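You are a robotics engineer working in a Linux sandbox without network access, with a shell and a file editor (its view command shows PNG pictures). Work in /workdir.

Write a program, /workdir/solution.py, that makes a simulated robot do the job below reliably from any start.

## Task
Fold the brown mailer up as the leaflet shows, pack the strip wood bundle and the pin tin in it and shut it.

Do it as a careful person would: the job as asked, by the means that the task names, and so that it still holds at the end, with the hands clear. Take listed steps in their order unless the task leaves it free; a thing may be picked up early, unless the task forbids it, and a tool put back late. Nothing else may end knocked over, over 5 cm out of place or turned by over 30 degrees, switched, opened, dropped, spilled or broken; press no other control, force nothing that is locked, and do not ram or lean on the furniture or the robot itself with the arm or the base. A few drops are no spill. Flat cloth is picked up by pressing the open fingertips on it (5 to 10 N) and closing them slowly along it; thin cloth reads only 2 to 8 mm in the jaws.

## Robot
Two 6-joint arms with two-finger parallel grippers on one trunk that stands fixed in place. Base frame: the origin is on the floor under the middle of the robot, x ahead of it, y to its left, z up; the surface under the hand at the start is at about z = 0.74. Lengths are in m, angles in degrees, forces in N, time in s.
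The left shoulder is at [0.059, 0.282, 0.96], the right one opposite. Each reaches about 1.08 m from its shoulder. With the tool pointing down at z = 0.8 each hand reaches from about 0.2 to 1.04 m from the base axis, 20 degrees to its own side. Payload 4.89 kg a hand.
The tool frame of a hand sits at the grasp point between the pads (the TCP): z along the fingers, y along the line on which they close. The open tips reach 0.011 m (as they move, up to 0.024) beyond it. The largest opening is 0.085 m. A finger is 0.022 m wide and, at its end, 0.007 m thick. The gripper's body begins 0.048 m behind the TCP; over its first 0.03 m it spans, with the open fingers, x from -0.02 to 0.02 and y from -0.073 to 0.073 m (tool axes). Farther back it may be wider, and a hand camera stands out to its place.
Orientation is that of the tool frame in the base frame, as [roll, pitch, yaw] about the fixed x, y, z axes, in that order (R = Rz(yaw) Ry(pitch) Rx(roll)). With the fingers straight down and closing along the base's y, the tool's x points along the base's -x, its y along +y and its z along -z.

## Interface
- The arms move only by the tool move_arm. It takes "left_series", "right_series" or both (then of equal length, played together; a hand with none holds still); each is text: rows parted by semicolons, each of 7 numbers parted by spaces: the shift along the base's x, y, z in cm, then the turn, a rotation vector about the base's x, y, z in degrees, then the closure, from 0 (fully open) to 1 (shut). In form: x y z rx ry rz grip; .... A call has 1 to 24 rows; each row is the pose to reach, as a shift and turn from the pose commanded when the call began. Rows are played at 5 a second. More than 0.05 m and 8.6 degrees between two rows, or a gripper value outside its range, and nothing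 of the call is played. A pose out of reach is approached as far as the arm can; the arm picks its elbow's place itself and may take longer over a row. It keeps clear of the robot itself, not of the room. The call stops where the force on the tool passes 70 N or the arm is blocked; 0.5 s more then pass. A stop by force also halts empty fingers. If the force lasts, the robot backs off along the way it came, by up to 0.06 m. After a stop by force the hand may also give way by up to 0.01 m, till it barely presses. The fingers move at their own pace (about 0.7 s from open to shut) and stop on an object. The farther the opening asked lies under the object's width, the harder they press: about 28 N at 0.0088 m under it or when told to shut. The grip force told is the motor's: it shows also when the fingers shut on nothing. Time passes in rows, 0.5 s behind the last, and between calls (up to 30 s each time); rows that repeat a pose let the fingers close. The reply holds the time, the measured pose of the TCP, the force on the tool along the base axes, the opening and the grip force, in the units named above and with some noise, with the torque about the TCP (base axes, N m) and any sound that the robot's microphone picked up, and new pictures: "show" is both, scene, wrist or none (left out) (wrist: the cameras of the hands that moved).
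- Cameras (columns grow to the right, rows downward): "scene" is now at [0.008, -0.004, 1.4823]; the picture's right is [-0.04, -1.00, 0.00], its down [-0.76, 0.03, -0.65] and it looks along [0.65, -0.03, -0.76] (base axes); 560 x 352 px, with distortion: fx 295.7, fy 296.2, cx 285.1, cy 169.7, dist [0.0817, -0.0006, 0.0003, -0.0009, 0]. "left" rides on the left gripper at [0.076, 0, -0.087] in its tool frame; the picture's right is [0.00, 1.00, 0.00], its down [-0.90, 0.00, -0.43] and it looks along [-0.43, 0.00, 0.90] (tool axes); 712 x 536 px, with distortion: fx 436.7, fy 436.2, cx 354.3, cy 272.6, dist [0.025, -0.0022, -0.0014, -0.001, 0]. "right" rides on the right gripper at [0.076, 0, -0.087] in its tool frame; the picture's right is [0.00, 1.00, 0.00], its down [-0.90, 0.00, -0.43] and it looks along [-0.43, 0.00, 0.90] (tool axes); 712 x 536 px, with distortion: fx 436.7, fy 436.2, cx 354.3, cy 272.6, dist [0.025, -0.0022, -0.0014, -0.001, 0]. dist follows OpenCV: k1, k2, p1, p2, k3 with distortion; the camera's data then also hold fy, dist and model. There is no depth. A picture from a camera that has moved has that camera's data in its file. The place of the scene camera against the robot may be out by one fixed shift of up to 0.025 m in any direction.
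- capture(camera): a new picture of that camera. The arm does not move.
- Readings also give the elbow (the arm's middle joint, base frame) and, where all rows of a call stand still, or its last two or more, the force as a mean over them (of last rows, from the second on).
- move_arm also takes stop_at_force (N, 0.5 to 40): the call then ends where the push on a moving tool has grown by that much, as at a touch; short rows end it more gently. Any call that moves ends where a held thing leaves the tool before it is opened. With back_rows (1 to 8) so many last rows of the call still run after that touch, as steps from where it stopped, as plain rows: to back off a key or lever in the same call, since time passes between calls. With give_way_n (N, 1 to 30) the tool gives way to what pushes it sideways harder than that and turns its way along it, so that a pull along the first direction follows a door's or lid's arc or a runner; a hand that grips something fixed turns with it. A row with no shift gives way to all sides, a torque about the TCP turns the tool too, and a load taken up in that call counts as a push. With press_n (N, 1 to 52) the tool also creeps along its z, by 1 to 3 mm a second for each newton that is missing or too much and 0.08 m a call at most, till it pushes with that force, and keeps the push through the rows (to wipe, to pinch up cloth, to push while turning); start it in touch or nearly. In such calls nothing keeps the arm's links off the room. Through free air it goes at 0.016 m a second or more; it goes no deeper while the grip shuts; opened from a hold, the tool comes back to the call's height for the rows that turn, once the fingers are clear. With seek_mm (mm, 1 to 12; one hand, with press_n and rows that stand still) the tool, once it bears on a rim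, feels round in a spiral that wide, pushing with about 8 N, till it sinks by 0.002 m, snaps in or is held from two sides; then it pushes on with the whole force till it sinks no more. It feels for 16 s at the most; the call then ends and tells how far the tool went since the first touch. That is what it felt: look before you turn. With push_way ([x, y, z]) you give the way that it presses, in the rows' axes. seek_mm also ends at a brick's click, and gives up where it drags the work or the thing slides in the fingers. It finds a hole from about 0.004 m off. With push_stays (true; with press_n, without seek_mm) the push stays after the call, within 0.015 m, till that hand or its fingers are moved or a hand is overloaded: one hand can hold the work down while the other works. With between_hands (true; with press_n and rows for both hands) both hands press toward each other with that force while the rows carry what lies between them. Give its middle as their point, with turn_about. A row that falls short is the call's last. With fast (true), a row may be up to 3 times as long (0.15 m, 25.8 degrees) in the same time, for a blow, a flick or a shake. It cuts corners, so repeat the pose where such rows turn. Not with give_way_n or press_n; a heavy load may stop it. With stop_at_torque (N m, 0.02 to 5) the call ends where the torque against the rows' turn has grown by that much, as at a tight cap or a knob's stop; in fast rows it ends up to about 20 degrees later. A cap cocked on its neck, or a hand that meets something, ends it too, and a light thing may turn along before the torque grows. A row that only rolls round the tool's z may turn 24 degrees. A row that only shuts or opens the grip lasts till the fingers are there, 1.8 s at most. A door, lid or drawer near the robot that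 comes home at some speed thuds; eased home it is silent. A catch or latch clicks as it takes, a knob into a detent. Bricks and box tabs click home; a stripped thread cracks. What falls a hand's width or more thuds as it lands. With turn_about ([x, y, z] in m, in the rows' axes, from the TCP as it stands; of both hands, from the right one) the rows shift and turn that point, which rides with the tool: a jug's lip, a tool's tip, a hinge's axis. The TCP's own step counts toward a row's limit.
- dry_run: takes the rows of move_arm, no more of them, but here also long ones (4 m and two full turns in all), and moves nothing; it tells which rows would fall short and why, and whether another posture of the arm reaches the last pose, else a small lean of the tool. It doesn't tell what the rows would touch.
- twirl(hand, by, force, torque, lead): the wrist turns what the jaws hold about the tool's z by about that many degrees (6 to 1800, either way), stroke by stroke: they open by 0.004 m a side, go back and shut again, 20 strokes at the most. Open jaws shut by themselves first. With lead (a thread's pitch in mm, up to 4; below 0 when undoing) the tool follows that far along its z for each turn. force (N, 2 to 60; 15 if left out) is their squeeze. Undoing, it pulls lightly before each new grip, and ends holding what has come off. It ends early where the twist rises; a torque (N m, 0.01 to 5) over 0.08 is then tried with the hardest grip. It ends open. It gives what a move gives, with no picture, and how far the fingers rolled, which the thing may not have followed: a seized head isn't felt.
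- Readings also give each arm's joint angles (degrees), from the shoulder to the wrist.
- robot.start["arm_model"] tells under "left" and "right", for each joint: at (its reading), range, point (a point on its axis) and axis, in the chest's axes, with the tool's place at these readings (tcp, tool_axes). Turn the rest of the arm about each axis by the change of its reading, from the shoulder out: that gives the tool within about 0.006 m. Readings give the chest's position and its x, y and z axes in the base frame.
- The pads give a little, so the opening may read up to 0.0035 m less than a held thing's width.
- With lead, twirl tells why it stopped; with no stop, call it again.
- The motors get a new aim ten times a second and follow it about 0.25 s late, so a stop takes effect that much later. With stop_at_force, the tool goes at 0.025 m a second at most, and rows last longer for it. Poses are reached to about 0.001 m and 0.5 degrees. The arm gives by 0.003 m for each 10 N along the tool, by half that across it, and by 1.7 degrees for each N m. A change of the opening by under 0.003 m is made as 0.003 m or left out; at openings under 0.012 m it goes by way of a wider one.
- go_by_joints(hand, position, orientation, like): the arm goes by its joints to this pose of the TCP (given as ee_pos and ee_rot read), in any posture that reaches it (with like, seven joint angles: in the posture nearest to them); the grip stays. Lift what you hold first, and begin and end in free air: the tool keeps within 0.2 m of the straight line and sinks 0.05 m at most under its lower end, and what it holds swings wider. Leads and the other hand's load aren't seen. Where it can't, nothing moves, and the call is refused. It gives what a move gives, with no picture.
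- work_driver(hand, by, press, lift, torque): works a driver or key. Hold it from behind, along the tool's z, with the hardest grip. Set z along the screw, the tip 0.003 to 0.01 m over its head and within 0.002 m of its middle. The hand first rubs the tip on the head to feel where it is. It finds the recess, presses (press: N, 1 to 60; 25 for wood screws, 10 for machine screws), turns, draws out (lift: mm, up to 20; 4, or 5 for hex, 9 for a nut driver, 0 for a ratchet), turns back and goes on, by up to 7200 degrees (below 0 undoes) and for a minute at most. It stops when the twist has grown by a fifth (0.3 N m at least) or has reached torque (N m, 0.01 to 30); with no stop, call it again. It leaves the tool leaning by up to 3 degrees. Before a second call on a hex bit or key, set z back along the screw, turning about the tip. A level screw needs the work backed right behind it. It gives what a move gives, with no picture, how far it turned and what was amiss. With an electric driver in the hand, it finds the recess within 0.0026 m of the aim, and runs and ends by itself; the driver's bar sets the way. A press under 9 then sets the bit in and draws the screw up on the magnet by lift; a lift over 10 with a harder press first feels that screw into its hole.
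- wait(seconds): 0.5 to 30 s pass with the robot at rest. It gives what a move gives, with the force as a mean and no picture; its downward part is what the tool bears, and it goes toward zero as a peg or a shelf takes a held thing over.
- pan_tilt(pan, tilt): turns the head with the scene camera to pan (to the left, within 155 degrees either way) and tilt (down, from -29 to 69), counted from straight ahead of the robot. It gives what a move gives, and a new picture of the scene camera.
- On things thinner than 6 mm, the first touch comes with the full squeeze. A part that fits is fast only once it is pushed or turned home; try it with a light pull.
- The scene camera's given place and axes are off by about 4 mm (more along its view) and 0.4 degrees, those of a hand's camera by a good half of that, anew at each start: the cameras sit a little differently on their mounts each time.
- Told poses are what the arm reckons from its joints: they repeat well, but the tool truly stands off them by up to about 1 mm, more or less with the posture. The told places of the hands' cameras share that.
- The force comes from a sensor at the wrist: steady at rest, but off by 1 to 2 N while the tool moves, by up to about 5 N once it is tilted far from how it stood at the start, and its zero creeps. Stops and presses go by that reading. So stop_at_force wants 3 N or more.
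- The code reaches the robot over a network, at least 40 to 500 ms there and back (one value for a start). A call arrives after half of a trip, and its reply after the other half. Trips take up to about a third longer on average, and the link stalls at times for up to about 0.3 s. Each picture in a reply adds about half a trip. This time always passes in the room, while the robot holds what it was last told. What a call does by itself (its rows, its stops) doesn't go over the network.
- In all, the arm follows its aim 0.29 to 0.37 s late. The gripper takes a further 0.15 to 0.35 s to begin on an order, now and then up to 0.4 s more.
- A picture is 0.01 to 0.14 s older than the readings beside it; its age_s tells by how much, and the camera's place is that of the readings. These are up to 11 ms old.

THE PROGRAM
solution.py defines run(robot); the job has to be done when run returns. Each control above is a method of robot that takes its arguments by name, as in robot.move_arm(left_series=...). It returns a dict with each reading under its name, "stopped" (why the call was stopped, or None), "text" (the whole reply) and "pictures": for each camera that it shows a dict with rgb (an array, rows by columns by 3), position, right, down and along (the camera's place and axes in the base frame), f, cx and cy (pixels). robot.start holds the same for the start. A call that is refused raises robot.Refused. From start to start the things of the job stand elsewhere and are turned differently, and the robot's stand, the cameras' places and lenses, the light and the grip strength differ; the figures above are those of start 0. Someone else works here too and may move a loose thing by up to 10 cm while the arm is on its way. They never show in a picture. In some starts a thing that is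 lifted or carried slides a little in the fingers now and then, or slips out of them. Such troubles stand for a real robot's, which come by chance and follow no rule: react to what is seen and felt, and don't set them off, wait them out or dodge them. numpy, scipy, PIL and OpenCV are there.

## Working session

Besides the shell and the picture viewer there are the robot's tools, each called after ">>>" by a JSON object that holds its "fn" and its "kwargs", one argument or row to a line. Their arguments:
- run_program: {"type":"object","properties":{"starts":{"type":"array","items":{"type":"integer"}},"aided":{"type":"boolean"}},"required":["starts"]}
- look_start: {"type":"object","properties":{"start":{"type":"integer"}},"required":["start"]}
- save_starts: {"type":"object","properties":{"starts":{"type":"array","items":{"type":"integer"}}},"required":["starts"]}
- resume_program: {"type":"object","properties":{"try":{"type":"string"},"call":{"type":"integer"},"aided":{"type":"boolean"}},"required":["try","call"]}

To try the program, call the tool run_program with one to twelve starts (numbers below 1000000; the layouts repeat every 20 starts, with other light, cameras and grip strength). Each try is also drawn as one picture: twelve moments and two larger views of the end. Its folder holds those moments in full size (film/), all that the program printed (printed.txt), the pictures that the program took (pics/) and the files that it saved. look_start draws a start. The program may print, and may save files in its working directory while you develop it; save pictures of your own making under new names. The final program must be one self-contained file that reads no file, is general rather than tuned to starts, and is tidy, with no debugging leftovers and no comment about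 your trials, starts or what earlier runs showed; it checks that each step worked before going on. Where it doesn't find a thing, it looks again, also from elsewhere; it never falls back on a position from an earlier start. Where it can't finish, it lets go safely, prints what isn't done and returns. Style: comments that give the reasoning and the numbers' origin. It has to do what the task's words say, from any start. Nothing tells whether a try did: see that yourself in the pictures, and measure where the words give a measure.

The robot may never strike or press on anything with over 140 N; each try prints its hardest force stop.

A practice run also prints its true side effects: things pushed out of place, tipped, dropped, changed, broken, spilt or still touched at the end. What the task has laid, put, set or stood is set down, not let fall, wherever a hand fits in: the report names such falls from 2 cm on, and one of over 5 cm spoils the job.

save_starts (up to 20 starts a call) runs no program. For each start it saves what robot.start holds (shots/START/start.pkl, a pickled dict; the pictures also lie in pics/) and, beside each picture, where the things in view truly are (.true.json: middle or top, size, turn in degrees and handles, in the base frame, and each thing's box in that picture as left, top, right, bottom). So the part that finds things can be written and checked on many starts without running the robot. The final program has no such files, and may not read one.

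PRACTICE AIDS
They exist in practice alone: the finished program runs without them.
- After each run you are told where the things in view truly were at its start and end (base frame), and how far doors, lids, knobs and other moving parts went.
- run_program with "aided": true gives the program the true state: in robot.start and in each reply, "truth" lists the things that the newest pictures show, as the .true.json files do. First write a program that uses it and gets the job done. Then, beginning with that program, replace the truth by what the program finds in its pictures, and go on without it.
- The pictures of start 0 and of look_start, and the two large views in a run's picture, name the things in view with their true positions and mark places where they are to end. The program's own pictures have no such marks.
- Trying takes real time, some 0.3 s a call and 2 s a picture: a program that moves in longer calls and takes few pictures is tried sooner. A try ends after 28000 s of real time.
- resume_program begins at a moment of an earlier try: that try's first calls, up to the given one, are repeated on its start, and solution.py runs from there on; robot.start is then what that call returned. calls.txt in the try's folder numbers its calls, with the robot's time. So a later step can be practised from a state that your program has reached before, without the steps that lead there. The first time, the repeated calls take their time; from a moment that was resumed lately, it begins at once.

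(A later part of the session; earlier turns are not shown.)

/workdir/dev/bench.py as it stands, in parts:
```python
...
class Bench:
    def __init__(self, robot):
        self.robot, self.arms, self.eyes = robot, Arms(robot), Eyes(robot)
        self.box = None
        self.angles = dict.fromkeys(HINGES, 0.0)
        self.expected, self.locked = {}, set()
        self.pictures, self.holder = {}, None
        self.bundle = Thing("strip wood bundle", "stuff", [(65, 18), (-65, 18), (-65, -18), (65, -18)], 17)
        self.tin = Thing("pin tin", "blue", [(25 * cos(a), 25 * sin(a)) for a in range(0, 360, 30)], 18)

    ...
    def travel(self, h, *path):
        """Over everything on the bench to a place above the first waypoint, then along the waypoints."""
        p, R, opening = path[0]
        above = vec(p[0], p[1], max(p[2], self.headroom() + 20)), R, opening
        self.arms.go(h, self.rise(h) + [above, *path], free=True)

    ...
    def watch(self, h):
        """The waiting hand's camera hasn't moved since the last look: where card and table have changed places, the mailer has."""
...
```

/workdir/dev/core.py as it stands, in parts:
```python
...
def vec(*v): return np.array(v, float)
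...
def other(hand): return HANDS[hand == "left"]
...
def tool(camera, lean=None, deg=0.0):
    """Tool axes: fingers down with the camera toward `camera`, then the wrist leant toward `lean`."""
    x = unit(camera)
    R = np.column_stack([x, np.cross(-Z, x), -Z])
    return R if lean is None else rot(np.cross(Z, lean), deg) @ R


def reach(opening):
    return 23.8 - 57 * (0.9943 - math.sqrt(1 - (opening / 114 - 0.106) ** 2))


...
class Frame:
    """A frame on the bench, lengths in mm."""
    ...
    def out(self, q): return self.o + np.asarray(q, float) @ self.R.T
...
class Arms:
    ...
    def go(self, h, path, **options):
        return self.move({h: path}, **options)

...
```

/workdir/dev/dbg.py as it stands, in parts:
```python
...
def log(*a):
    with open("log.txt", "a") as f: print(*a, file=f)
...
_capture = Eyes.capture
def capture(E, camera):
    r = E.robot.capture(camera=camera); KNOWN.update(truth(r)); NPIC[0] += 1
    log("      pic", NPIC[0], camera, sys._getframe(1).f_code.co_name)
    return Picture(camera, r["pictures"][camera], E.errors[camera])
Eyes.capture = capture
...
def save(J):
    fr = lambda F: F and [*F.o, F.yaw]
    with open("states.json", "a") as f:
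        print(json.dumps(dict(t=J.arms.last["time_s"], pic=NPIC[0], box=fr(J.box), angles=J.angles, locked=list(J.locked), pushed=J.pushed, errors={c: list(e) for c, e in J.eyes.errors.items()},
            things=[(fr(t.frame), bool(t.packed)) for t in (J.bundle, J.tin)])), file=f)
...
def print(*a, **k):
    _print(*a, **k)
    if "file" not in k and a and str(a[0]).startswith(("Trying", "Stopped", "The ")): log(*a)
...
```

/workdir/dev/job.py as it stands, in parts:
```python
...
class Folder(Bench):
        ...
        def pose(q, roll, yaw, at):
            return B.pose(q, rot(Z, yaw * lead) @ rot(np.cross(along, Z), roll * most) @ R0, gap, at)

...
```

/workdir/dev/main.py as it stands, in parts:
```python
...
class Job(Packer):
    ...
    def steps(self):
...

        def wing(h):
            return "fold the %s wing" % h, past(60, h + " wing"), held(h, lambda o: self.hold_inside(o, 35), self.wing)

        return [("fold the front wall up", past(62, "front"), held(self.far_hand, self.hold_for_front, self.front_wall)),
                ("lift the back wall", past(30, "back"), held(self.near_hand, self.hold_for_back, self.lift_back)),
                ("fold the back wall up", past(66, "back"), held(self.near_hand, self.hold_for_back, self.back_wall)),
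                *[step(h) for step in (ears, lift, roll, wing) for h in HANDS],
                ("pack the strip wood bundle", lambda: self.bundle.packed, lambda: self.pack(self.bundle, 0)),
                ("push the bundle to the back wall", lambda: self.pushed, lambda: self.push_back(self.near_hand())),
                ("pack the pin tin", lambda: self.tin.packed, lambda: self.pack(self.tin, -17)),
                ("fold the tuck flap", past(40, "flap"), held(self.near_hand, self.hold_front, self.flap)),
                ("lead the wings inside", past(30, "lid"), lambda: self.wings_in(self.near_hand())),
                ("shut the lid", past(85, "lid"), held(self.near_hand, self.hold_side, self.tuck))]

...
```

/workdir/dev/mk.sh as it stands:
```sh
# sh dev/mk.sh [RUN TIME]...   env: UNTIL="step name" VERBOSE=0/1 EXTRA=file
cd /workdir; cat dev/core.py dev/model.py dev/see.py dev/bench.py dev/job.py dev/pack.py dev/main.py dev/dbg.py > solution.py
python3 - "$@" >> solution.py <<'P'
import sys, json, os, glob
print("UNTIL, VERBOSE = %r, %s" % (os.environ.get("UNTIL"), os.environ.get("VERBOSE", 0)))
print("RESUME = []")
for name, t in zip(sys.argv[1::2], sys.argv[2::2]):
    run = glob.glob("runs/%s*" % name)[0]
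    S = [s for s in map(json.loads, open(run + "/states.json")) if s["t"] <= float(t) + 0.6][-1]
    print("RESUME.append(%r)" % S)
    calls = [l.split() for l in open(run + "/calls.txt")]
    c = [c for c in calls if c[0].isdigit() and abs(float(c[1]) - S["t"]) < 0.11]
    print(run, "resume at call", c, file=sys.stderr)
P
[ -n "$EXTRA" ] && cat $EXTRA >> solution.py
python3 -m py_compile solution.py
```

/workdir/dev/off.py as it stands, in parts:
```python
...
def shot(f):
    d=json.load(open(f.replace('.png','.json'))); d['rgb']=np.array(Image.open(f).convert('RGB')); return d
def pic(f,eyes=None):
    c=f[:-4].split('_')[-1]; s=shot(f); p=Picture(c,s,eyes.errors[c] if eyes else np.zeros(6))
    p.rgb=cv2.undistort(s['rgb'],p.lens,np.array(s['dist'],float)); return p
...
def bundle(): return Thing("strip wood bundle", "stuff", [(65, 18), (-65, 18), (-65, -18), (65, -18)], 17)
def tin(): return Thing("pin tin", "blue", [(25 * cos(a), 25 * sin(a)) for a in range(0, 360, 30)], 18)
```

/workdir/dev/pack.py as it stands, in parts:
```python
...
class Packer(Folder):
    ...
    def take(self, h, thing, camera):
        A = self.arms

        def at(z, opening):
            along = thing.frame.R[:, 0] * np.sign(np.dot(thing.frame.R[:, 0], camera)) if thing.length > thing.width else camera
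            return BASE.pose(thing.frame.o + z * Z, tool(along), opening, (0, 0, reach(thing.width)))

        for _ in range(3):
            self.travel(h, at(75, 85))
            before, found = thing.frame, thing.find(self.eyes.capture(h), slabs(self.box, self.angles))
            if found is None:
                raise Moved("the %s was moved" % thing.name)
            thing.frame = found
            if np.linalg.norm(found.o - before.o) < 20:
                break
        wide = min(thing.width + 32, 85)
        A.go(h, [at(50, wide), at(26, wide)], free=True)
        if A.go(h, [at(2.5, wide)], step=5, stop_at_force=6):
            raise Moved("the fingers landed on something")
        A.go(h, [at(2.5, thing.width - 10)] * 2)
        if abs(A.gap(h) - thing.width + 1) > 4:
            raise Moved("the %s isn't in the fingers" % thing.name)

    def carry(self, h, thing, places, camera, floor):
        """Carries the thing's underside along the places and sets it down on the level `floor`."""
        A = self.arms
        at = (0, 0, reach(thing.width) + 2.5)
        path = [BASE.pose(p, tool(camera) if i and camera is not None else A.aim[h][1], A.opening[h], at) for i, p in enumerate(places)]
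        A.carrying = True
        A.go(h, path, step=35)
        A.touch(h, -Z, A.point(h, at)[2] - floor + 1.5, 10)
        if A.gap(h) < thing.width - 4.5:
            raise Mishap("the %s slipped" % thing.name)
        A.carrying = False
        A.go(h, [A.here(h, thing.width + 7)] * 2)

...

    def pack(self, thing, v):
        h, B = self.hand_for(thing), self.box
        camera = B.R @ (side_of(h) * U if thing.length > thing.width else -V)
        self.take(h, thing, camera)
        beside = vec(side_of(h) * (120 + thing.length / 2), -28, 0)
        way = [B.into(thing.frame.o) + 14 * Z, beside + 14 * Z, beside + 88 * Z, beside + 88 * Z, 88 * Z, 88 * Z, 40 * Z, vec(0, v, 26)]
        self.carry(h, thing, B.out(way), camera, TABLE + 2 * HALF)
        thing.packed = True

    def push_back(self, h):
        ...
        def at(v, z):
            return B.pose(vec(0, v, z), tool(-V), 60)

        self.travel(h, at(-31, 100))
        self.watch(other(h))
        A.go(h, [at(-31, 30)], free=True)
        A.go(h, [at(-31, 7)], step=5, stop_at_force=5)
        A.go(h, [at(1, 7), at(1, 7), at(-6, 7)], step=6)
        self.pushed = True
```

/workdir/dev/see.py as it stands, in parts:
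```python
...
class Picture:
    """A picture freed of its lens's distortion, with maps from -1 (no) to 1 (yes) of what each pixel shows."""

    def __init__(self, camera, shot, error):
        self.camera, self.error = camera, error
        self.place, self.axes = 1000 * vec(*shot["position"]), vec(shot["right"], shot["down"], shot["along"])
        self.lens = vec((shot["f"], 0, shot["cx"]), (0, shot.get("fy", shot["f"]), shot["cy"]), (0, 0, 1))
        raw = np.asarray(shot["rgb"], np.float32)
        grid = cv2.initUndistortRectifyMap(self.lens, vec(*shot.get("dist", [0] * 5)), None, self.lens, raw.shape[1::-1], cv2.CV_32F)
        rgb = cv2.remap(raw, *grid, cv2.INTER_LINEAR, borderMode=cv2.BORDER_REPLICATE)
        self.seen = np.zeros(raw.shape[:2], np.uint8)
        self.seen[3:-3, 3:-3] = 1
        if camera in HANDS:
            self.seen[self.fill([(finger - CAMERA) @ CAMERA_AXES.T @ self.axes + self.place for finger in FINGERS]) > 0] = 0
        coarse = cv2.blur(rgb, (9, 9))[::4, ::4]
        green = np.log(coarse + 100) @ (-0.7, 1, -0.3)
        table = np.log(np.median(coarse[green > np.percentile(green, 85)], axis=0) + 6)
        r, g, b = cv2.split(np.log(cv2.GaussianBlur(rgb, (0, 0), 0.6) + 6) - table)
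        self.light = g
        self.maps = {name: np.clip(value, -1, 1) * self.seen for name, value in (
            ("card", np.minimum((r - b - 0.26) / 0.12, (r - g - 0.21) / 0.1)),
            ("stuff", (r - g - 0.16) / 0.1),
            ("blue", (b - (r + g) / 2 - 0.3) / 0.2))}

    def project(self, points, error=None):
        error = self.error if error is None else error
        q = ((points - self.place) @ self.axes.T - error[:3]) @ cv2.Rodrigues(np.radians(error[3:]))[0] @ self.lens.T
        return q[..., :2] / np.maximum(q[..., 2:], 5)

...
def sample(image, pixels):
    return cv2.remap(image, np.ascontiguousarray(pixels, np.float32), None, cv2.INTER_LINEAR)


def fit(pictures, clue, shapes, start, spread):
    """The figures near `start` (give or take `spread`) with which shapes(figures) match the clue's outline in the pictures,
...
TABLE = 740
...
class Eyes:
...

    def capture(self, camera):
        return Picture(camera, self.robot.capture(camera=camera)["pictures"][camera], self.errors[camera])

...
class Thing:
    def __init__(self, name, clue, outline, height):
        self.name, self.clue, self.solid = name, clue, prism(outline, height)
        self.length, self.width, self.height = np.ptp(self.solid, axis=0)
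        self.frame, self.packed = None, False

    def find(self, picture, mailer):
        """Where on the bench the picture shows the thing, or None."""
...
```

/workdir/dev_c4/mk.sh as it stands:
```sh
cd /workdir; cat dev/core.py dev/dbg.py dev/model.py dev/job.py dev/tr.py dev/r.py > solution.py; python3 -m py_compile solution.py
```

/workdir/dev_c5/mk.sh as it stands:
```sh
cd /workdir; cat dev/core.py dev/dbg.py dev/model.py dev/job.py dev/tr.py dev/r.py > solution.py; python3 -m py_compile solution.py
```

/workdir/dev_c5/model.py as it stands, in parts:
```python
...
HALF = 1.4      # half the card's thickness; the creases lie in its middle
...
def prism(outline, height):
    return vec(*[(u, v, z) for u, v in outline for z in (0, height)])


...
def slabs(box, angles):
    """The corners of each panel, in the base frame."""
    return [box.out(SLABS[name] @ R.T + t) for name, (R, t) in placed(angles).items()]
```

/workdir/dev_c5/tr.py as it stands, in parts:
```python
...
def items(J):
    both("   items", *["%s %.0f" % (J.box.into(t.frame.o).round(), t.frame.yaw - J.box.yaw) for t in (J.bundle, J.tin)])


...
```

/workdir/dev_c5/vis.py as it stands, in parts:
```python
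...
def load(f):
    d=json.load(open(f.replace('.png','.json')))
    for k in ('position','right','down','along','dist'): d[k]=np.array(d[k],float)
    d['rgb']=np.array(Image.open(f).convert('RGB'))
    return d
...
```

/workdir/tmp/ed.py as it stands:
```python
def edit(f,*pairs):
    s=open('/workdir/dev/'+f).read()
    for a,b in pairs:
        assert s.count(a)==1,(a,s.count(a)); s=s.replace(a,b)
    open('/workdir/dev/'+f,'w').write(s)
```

>>> {"fn": "run_program", "kwargs": {
  "starts": [7],
  "aided": true
}}

```text
start 7: the program ran to its end; ended at 15 s after 13 calls; force stops 0; side effects: none; picture: runs/046_start7/film.png
truly, at the start (base frame, m): brown mailer middle [0.534, -0.075, 0.741], turned -94.0 degrees; strip wood bundle middle [0.604, 0.282, 0.749], turned -147.0 degrees; brown mailer inside top [0.538, -0.075, 0.743], turned -94.0 degrees; pin tin middle [0.572, -0.339, 0.749], turned -70.0 degrees; brown mailer left inner wall middle [0.547, 0.118, 0.741], turned to -0.0 degrees (shut 90.0, open 0.0); brown mailer left lid wing middle [0.703, 0.021, 0.741], turned to 0.0 degrees (shut 90.0, open 0.0); brown mailer left back ear middle [0.622, 0.035, 0.741], turned to 0.0 degrees (shut 90.0, open 0.0); brown mailer left wall top middle [0.544, 0.085, 0.741], turned to -0.0 degrees (shut 90.0, open 0.0); brown mailer left outer wall middle [0.542, 0.052, 0.741], turned to -0.0 degrees (shut 90.0, open 0.0); brown mailer right lid wing middle [0.688, -0.192, 0.741], turned to 0.0 degrees (shut 90.0, open 0.0); brown mailer right inner wall middle [0.521, -0.267, 0.741], turned to -0.0 degrees (shut 90.0, open 0.0); brown mailer right back ear middle [0.606, -0.195, 0.741], turned to 0.0 degrees (shut 90.0, open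 0.0); leaflet middle [0.935, -0.037, 0.873], turned -94.0 degrees; brown mailer right wall top middle [0.523, -0.235, 0.741], turned to -0.0 degrees (shut 90.0, open 0.0); brown mailer left front ear middle [0.461, 0.046, 0.741], turned to -0.0 degrees (shut 90.0, open 0.0); brown mailer lid middle [0.696, -0.085, 0.741], turned to -0.0 degrees (shut 90.0, open 0.0)
truly, at the end (base frame, m): brown mailer middle [0.534, -0.075, 0.741], turned -94.0 degrees; strip wood bundle middle [0.604, 0.282, 0.749], turned -147.0 degrees; brown mailer inside top [0.538, -0.075, 0.743], turned -94.0 degrees; pin tin middle [0.572, -0.339, 0.749], turned -70.0 degrees; brown mailer left outer wall middle [0.542, 0.052, 0.741], turned to -0.0 degrees (shut 90.0, open 0.0); brown mailer left wall top middle [0.544, 0.085, 0.741], turned to -0.0 degrees (shut 90.0, open 0.0); brown mailer left inner wall middle [0.547, 0.118, 0.741], turned to -0.0 degrees (shut 90.0, open 0.0); brown mailer left back ear middle [0.622, 0.035, 0.741], turned to 0.0 degrees (shut 90.0, open 0.0); brown mailer left front ear middle [0.461, 0.046, 0.741], turned to -0.0 degrees (shut 90.0, open 0.0); brown mailer left lid wing middle [0.703, 0.021, 0.741], turned to 0.0 degrees (shut 90.0, open 0.0); brown mailer back wall middle [0.616, -0.08, 0.741], turned to -0.0 degrees (shut 90.0, open 0.0); brown mailer front wall middle [0.452, -0.069, 0.741], turned to 0.0 degrees (shut 90.0, open 0.0); brown mailer lid middle [0.696, -0.085, 0.741], turned to -0.0 degrees (shut 90.0, open 0.0); brown mailer right back ear middle [0.606, -0.195, 0.741], turned to 0.0 degrees (shut 90.0, open 0.0); brown mailer tuck flap middle [0.772, -0.091, 0.741], turned to -0.0 degrees (shut 90.0, open 0.0); brown mailer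 right outer wall middle [0.525, -0.201, 0.741], turned to -0.0 degrees (shut 90.0, open 0.0)
truly, parts that move: brown mailer left inner wall turns from 90 (shut) to 0 (open) degrees: -0 at the start, -0 to -0 on the way, -0 at the end; brown mailer left lid wing turns from 90 (shut) to 0 (open) degrees: 0 at the start, 0 to 0 on the way, 0 at the end; brown mailer left back ear turns from 90 (shut) to 0 (open) degrees: 0 at the start, 0 to 0 on the way, 0 at the end; brown mailer left wall top turns from 90 (shut) to 0 (open) degrees: -0 at the start, -0 to -0 on the way, -0 at the end; brown mailer left outer wall turns from 90 (shut) to 0 (open) degrees: -0 at the start, -0 to -0 on the way, -0 at the end; brown mailer right lid wing turns from 90 (shut) to 0 (open) degrees: 0 at the start, 0 to 0 on the way, 0 at the end; brown mailer right inner wall turns from 90 (shut) to 0 (open) degrees: -0 at the start, -0 to -0 on the way, -0 at the end; brown mailer right back ear turns from 90 (shut) to 0 (open) degrees: 0 at the start, 0 to 0 on the way, 0 at the end
```

```bash
cd /workdir; cat > tmp/g1.py <<'E'
exec(open('/workdir/dev/off.py').read())
fs=[f for f in sorted(glob.glob('runs/046*/pics/*_right.png')) if '000_' not in f]; P=json.load(open(glob.glob('runs/046*/poses.json')[0]))
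ims=[]
for k in (0,2,3):
    p=pic(fs[k]); g,o,R=P[k]; o=vec(*o); R=vec(*R); zt=reach(g)
    y,z=np.meshgrid(np.arange(-80,80,1/3),np.arange(-100,8,1/3))
    im=sample(p.rgb,p.project(o+np.dstack([np.full_like(y,-10),y,z+zt])@R.T)); im=(255*(im/255)**.5).astype(np.uint8)
    for a in range(-80,81,10): im[::6,min(int((a+80)*3),479)]=(255,0,0) if a%50 else (255,255,0)
    for a in range(-100,1,10): im[int((a+100)*3),::6]=(255,0,0) if a%50 else (255,255,0)
    ims.append(im); print(g)
Image.fromarray(np.hstack(ims)).save('tmp/a.png')
E
python3 tmp/g1.py
```

```text
0.0
36.0
42.0
```

View /workdir/tmp/a.png

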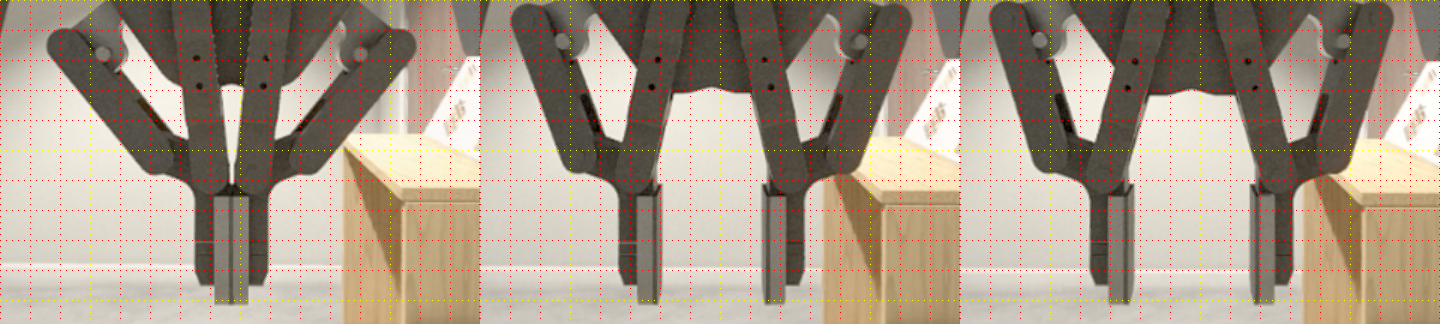

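```bash
cd /workdir
cat >> dev/off.py <<'E'
def pics(run,tag):
    run=glob.glob(f'/workdir/runs/{run}*')[0]
    fs=[f for f in sorted(glob.glob(f'{run}/pics/*.png')) if not os.path.basename(f).startswith('000')]
    return [fs[int(l.split()[1])-1] for l in open(f'{run}/log.txt') if l.strip().startswith('pic') and tag in l]
def states(run): return [json.loads(l) for l in open(glob.glob(f'/workdir/runs/{run}*')[0]+'/states.json')]
def setup(run,t):
    S=[s for s in states(run) if s['t']<=t+.6][-1]; E=Eyes(None)
    for c,e in S['errors'].items(): E.errors[c][:]=e
    return E,Frame(S['box'][:3],S['box'][3]),S['angles'],S
E
cat > tmp/p10.py <<'E'
exec(open('/workdir/dev/off.py').read())
ims=[]
for run,t,k in (('044',505,0),('043_start14',504,1),('043_start18',499,2)):
    E,B,a,S=setup(run,t); f=pics(run,'take')[k]; p=pic(f,E); th=bundle(); F=S['things'][0][0]; F=Frame(F[:3],F[3])
    x,m=fit([p],'stuff',lambda x:[[p.project(Frame((x[0],x[1],740),x[2]).out(th.solid))]],(*F.o[:2],F.yaw),(20,20,10)); print(f,x,m,th.find(p,slabs(B,a)))
    ims.append(np.vstack([p.rgb[::2,::2]]+[np.dstack([((p.maps[c][::2,::2]+1)*127).astype(np.uint8)]*3) for c in ('card','stuff')]))
Image.fromarray(np.hstack(ims)).save('tmp/a.png')
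E
python3 tmp/p10.py
```

```text
/workdir/runs/044_start14/pics/277_left.png [545.69330522 319.1964374  159.05899079] 0.7407407407407407 None
/workdir/runs/043_start14/pics/272_left.png [545.55871149 318.11004282 159.92823014] 0.5284974093264249 <__main__.Frame object at 0x7fb9f071c4d0>
/workdir/runs/043_start18/pics/284_left.png [604.34980323 302.94210361  81.59000574] 0.546875 <__main__.Frame object at 0x7fb9f071dc10>
```

View /workdir/tmp/a.png

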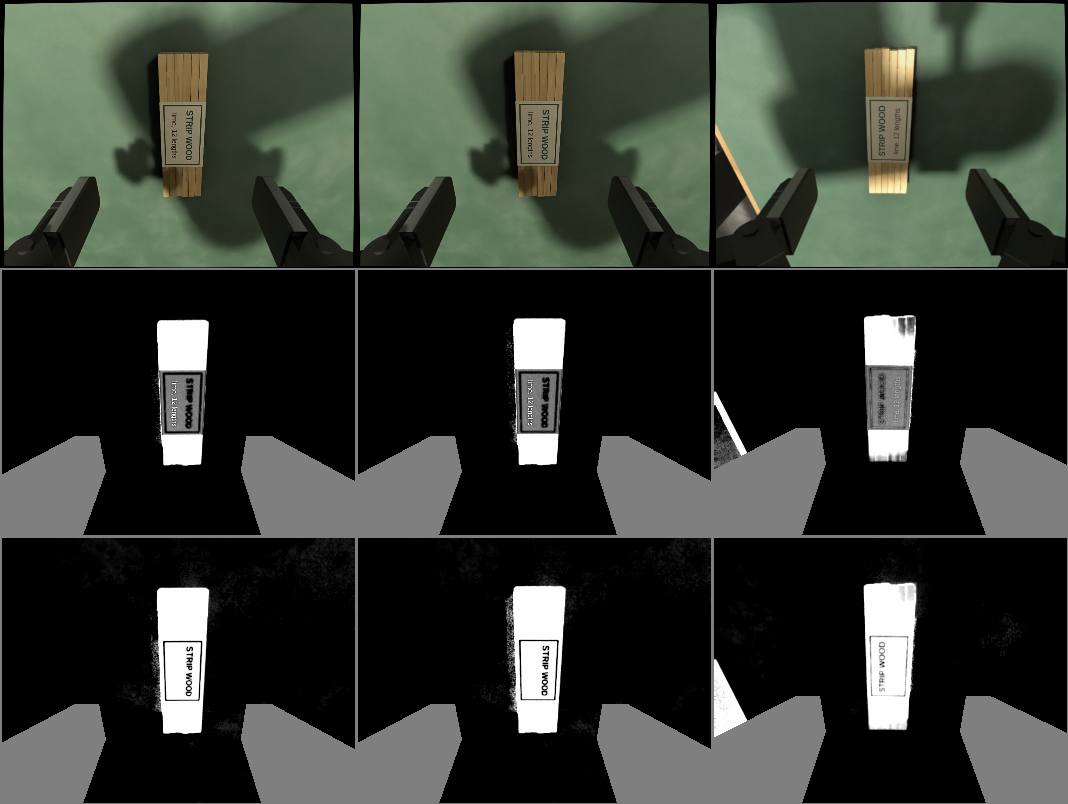

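```bash
cd /workdir; python3 - <<'E'
exec(open('tmp/ed.py').read())
edit('see.py',('''    def __init__(self, camera, shot, error):
''','''    def __init__(self, camera, shot, error, shrink=1):
'''),('''        self.lens = vec((shot["f"], 0, shot["cx"]), (0, shot.get("fy", shot["f"]), shot["cy"]), (0, 0, 1))
        raw = np.asarray(shot["rgb"], np.float32)
        grid = cv2.initUndistortRectifyMap(self.lens, vec(*shot.get("dist", [0] * 5)), None, self.lens, raw.shape[1::-1], cv2.CV_32F)
''','''        lens = vec((shot["f"], 0, shot["cx"]), (0, shot.get("fy", shot["f"]), shot["cy"]), (0, 0, 1))
        self.lens = lens / vec(shrink, shrink, 1)[:, None]
        raw = cv2.blur(np.asarray(shot["rgb"], np.float32), (shrink, shrink))
        size = raw.shape[1] // shrink, raw.shape[0] // shrink
        grid = cv2.initUndistortRectifyMap(lens, vec(*shot.get("dist", [0] * 5)), None, self.lens, size, cv2.CV_32F)
'''),("self.seen = np.zeros(raw.shape[:2], np.uint8)","self.seen = np.zeros(rgb.shape[:2], np.uint8)"),
('''    def capture(self, camera):
        return Picture(camera, self.robot.capture(camera=camera)["pictures"][camera], self.errors[camera])''','''    def capture(self, camera, shrink=1):
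        return Picture(camera, self.robot.capture(camera=camera)["pictures"][camera], self.errors[camera], shrink)'''),
('''    def __init__(self, name, clue, outline, height):
        self.name, self.clue, self.solid = name, clue, prism(outline, height)
''','''    def __init__(self, name, clue, outline, height, grip):
        self.name, self.clue, self.solid, self.grip = name, clue, prism(outline, height), grip
'''))
edit('dbg.py',("def capture(E, camera):","def capture(E, camera, shrink=1):"),('E.errors[camera])','E.errors[camera], shrink)'))
edit('off.py',("def pic(f,eyes=None):","def pic(f,eyes=None,k=1):"),("else np.zeros(6))","else np.zeros(6),k)"),("-18)], 17)","-18)], 17, 6)"),("30)], 18)","30)], 18, 2.5)"))
edit('bench.py',("-18)], 17)","-18)], 17, 6)"),("30)], 18)","30)], 18, 2.5)"))
edit('pack.py',("self.eyes.capture(h), slabs","self.eyes.capture(h, 3), slabs"),("[at(2.5, wide)]","[at(thing.grip, wide)]"),("at(2.5, thing.width - 10)","at(thing.grip, thing.width - 10)"),
("reach(thing.width) + 2.5)","reach(thing.width) + thing.grip)"),("thing.width + 7)]","thing.width + 5)]"),
("def pack(self, thing, v):","def pack(self, thing, v, floor):"),("camera, TABLE + 2 * HALF)","camera, TABLE + floor)"),
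('''            return B.pose(vec(0, v, z), tool(-V), 60)

        self.travel(h, at(-31, 100))
        self.watch(other(h))
        A.go(h, [at(-31, 30)], free=True)
        A.go(h, [at(-31, 7)], step=5, stop_at_force=5)
        A.go(h, [at(1, 7), at(1, 7), at(-6, 7)], step=6)
''','''            return B.pose(vec(0, v, z), tool(-V, V, 12), 40)

        self.travel(h, at(-30, 100))
        self.watch(other(h))
        A.go(h, [at(-30, 55), at(-36, 30)], free=True)
        A.go(h, [at(-36, 9)], step=5, stop_at_force=5)
        A.go(h, [at(1, 9), at(1, 9), at(-12, 9)], step=6)
'''))
edit('main.py',("self.pack(self.bundle, 0)","self.pack(self.bundle, -1.5, 14)"),("self.pack(self.tin, -17)","self.pack(self.tin, -17, 2 * HALF)"))
E
cat > tmp/p10.py <<'E'
exec(open('/workdir/dev/off.py').read())
_fit=fit
def fit(*a):
    r=_fit(*a); print('   match %.2f'%r[1],end=''); return r
for run,t,ks in (('044',505,(0,1)),('043_start14',504,(0,1,2,3)),('043_start18',499,(0,1,2,3))):
    E,B,a,S=setup(run,t)
    for k in ks:
        f=pics(run,'take')[k]; p=pic(f,E,3); th=bundle() if 'left' in f else tin(); F=th.find(p,[]); print(f[-25:],F and (F.o.round(1),round(F.yaw,1)))
E
python3 tmp/p10.py;  sh dev/mk.sh 043_start14 504 043_start18 500
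```

```text
   match 1.00start14/pics/277_left.png (array([545.6, 318.9, 740. ]), np.float64(158.9))
   match 1.00start14/pics/285_left.png (array([545.8, 318.7, 740. ]), np.float64(158.9))
   match 1.00start14/pics/013_left.png (array([559. , 225.3, 740. ]), np.float64(158.8))
   match 0.98start14/pics/272_left.png (array([545.8, 318.6, 740. ]), np.float64(158.9))
   match 1.00start14/pics/301_left.png (array([484.8, 184.1, 740. ]), np.float64(91.7))
   match 1.00start14/pics/313_left.png (array([499.2, 117.5, 740. ]), np.float64(85.6))
   match 1.00start18/pics/013_left.png (array([602.5, 250.1, 740. ]), np.float64(81.6))
   match 1.00tart18/pics/028_right.png (array([ 677. , -350.3,  740. ]), np.float64(-0.2))
   match 1.00start18/pics/284_left.png (array([604.9, 303. , 740. ]), np.float64(81.3))
   match 1.00start18/pics/312_left.png (array([591.1, 150.8, 740. ]), np.float64(91.0))runs/043_start14 resume at call [['226', '504.0', 's', 'move_arm'], ['227', '504.1', 's', 'capture']]
runs/043_start18 resume at call [['238', '499.4', 's', 'move_arm'], ['239', '499.4', 's', 'capture']]
```

>>> {"fn": "resume_program", "kwargs": {
  "try": "043_start18",
  "call": 238,
  "aided": true
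}}

```text
start 18: the program ran to its end; ended at 754 s after 134 calls; force stops 0; side effects: none; picture: runs/047_start18/film.png
truly, at the start (base frame, m): brown mailer middle [0.58, -0.063, 0.741], turned -55.0 degrees; strip wood bundle middle [0.602, 0.25, 0.749], turned 82.0 degrees; brown mailer inside top [0.584, -0.061, 0.743], turned -55.0 degrees; pin tin middle [0.677, -0.352, 0.749], turned -96.0 degrees; brown mailer left back ear middle [0.58, 0.078, 0.741], turned to 0.0 degrees (shut 90.0, open 0.0); brown mailer left inner wall middle [0.469, 0.095, 0.741], turned to -0.0 degrees (shut 90.0, open 0.0); brown mailer left wall top middle [0.488, 0.068, 0.741], turned to -0.0 degrees (shut 90.0, open 0.0); brown mailer right front ear middle [0.581, -0.203, 0.741], turned to -0.0 degrees (shut 90.0, open 0.0); brown mailer left outer wall middle [0.507, 0.041, 0.741], turned to -0.0 degrees (shut 90.0, open 0.0); brown mailer left lid wing middle [0.652, 0.118, 0.741], turned to 0.0 degrees (shut 90.0, open 0.0); brown mailer right wall top middle [0.673, -0.194, 0.741], turned to -0.0 degrees (shut 90.0, open 0.0); brown mailer right inner wall middle [0.692, -0.221, 0.741], turned to -0.0 degrees (shut 90.0, open 0.0); brown mailer left front ear middle [0.448, -0.015, 0.741], turned to -0.0 degrees (shut 90.0, open 0.0); brown mailer right outer wall middle [0.653, -0.166, 0.741], turned to -0.0 degrees (shut 90.0, open 0.0); brown mailer back wall middle [0.647, -0.016, 0.741], turned to -0.0 degrees (shut 90.0, open 0.0); brown mailer front wall middle [0.513, -0.11, 0.741], turned to 0.0 degrees (shut 90.0, open 0.0)
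truly, at the end (base frame, m): brown mailer left wall top middle [0.596, 0.029, 0.802], turned to 94.4 degrees (shut 90.0, open 0.0); brown mailer right wall top middle [0.605, -0.156, 0.803], turned to 88.9 degrees (shut 90.0, open 0.0); brown mailer left lid wing middle [0.598, 0.021, 0.778], turned to 89.0 degrees (shut 90.0, open 0.0); brown mailer left outer wall middle [0.596, 0.032, 0.772], turned to 89.6 degrees (shut 90.0, open 0.0); brown mailer left inner wall middle [0.597, 0.025, 0.772], turned to 85.0 degrees (shut 90.0, open 0.0); brown mailer right lid wing middle [0.606, -0.148, 0.778], turned to 89.0 degrees (shut 90.0, open 0.0); brown mailer right outer wall middle [0.605, -0.16, 0.772], turned to 89.5 degrees (shut 90.0, open 0.0); brown mailer right inner wall middle [0.605, -0.152, 0.773], turned to 90.4 degrees (shut 90.0, open 0.0); brown mailer lid middle [0.601, -0.064, 0.8], turned to 91.5 degrees (shut 90.0, open 0.0); brown mailer front wall middle [0.549, -0.066, 0.772], turned to 89.3 degrees (shut 90.0, open 0.0); brown mailer tuck flap middle [0.552, -0.066, 0.771], turned to 88.1 degrees (shut 90.0, open 0.0); brown mailer back wall middle [0.651, -0.061, 0.772], turned to 91.1 degrees (shut 90.0, open 0.0)
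truly, parts that move: brown mailer left back ear turns from 90 (shut) to 0 (open) degrees: 0 at the start, 0 to 89.5 on the way, 89.5 at the end; brown mailer left inner wall turns from 90 (shut) to 0 (open) degrees: -0 at the start, -0 to 86.2 on the way, 85 at the end; brown mailer left wall top turns from 90 (shut) to 0 (open) degrees: -0 at the start, -0 to 95.1 on the way, 94.4 at the end; brown mailer right front ear turns from 90 (shut) to 0 (open) degrees: -0 at the start, -0 to 89.5 on the way, 89.5 at the end; brown mailer left outer wall turns from 90 (shut) to 0 (open) degrees: -0 at the start, -0 to 90.3 on the way, 89.6 at the end; brown mailer left lid wing turns from 90 (shut) to 0 (open) degrees: 0 at the start, 0 to 96.1 on the way, 89 at the end; brown mailer right wall top turns from 90 (shut) to 0 (open) degrees: -0 at the start, -0 to 88.9 on the way, 88.9 at the end; brown mailer right inner wall turns from 90 (shut) to 0 (open) degrees: -0 at the start, -0 to 90.4 on the way, 90.4 at the end
Stopped: four tries weren't enough to shut the lid. Not done: shut the lid.
```

```bash
cd /workdir && ls && ls dev && wc -l dev/*.py
```

```text
__pycache__
dev
dev_c4
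dev_c5
pics
runs
shots
solution.py
start0
tmp
base.py
bench.py
chk.py
core.py
dbg.py
exp.py
fake.py
final.sh
job.py
lg.sh
main.py
mk.sh
model.py
mont.py
off.py
pack.py
r.py
s1.py
s1h.py
see.py
t1.py
t2.py
t3.py
t4.py
tl.sh
tr.py
vis.py
   72 dev/base.py
  120 dev/bench.py
   82 dev/chk.py
  142 dev/core.py
   94 dev/dbg.py
   51 dev/exp.py
   48 dev/fake.py
  366 dev/job.py
  125 dev/main.py
   66 dev/model.py
   20 dev/mont.py
   32 dev/off.py
   73 dev/pack.py
   51 dev/r.py
   83 dev/s1.py
   47 dev/s1h.py
  235 dev/see.py
   20 dev/t1.py
   25 dev/t2.py
   61 dev/t3.py
   39 dev/t4.py
   35 dev/tr.py
   19 dev/vis.py
 1906 total
```

```bash
cd /workdir && cat dev/lg.sh dev/tl.sh dev/mk.sh dev/final.sh; sh dev/lg.sh 047 | cut -c1-260 | tail -60
```

```text
# sh dev/lg.sh RUN : summary of a run's log
for d in /workdir/runs/$1*; do echo "## $d"; grep -E "^=====|^ *[0-9]+ [01]\.[0-9]+ |Trying|Stopped|^The|STOP.*(limit|reach|blocked)|correct|${2:-XXXX}" $d/log.txt | awk '/^=====/{printf "%-22s", substr($0,7,22); next} {print}' | cut -c1-150; done
# sh dev/tl.sh RUN [from-pattern] : log without noise
awk "/${2:-.}/{n=1} n" /workdir/runs/$1*/log.txt | grep -v "^ *pic \| park:" | sed -E 's/ (LBE|LFE|RBE|RFE|LO|RO|LT|RT|LI|RI)=-?[0-9]+//g; s/ W[0-9?]+\/[0-9?]+ E[^ ]* L[^ ]* R[^ ]*//' | cut -c1-120
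# sh dev/mk.sh [RUN TIME]...   env: UNTIL="step name" VERBOSE=0/1 EXTRA=file
cd /workdir; cat dev/core.py dev/model.py dev/see.py dev/bench.py dev/job.py dev/pack.py dev/main.py dev/dbg.py > solution.py
python3 - "$@" >> solution.py <<'P'
import sys, json, os, glob
print("UNTIL, VERBOSE = %r, %s" % (os.environ.get("UNTIL"), os.environ.get("VERBOSE", 0)))
print("RESUME = []")
for name, t in zip(sys.argv[1::2], sys.argv[2::2]):
    run = glob.glob("runs/%s*" % name)[0]
    S = [s for s in map(json.loads, open(run + "/states.json")) if s["t"] <= float(t) + 0.6][-1]
    print("RESUME.append(%r)" % S)
    calls = [l.split() for l in open(run + "/calls.txt")]
    c = [c for c in calls if c[0].isdigit() and abs(float(c[1]) - S["t"]) < 0.11]
    print(run, "resume at call", c, file=sys.stderr)
P
[ -n "$EXTRA" ] && cat $EXTRA >> solution.py
python3 -m py_compile solution.py
cd /workdir; cat dev/core.py dev/model.py dev/see.py dev/bench.py dev/job.py dev/pack.py dev/main.py > solution.py; python3 -m py_compile solution.py
## /workdir/runs/047_start18
 500 0.96 592,-63,-89 W90/90 E90/90/90/90 L90/90/90 R90/90/90 G81/83 LF-41/1 
pack the strip wood bu 522 0.94 592,-63,-89 W90/90 E90/90/90/90 L90/90/90 R90/90/90 G81/83 LF-41/2 
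push the bundle to the 536 0.95 593,-63,-89 W90/90 E90/90/90/90 L90/90/90 R90/90/90 G81/83 LF-41/2 
pack the pin tin       560 0.96 593,-63,-89 W90/90 E90/90/90/90 L90/90/90 R90/90/90 G82/83 LF-41/2 
fold the tuck flap     592 0.97 594,-64,-89 W90/90 E90/90/90/90 L90/90/90 R90/90/90 G84/85 LF6/49 
lead the wings inside  615 0.93 595,-64,-89 W90/90 E90/90/90/90 L90/90/90 R90/90/90 G87/87 LF41/48 
shut the lid           651 0.97 595,-64,-89 W90/90 E90/90/90/90 L90/90/90 R90/90/90 G86/87 LF83/92 
shut the lid           686 0.98 598,-64,-89 W90/90 E90/90/90/90 L90/90/90 R90/90/90 G86/87 LF83/92 
shut the lid           720 0.98 599,-64,-88 W90/90 E90/90/90/90 L90/90/90 R90/90/90 G86/86 LF83/92 
shut the lid           754 0.98 601,-63,-88 W90/90 E90/90/90/90 L90/90/90 R90/90/90 G85/86 LF83/92 
Stopped: four tries weren't enough to shut the lid. Not done: shut the lid.
```

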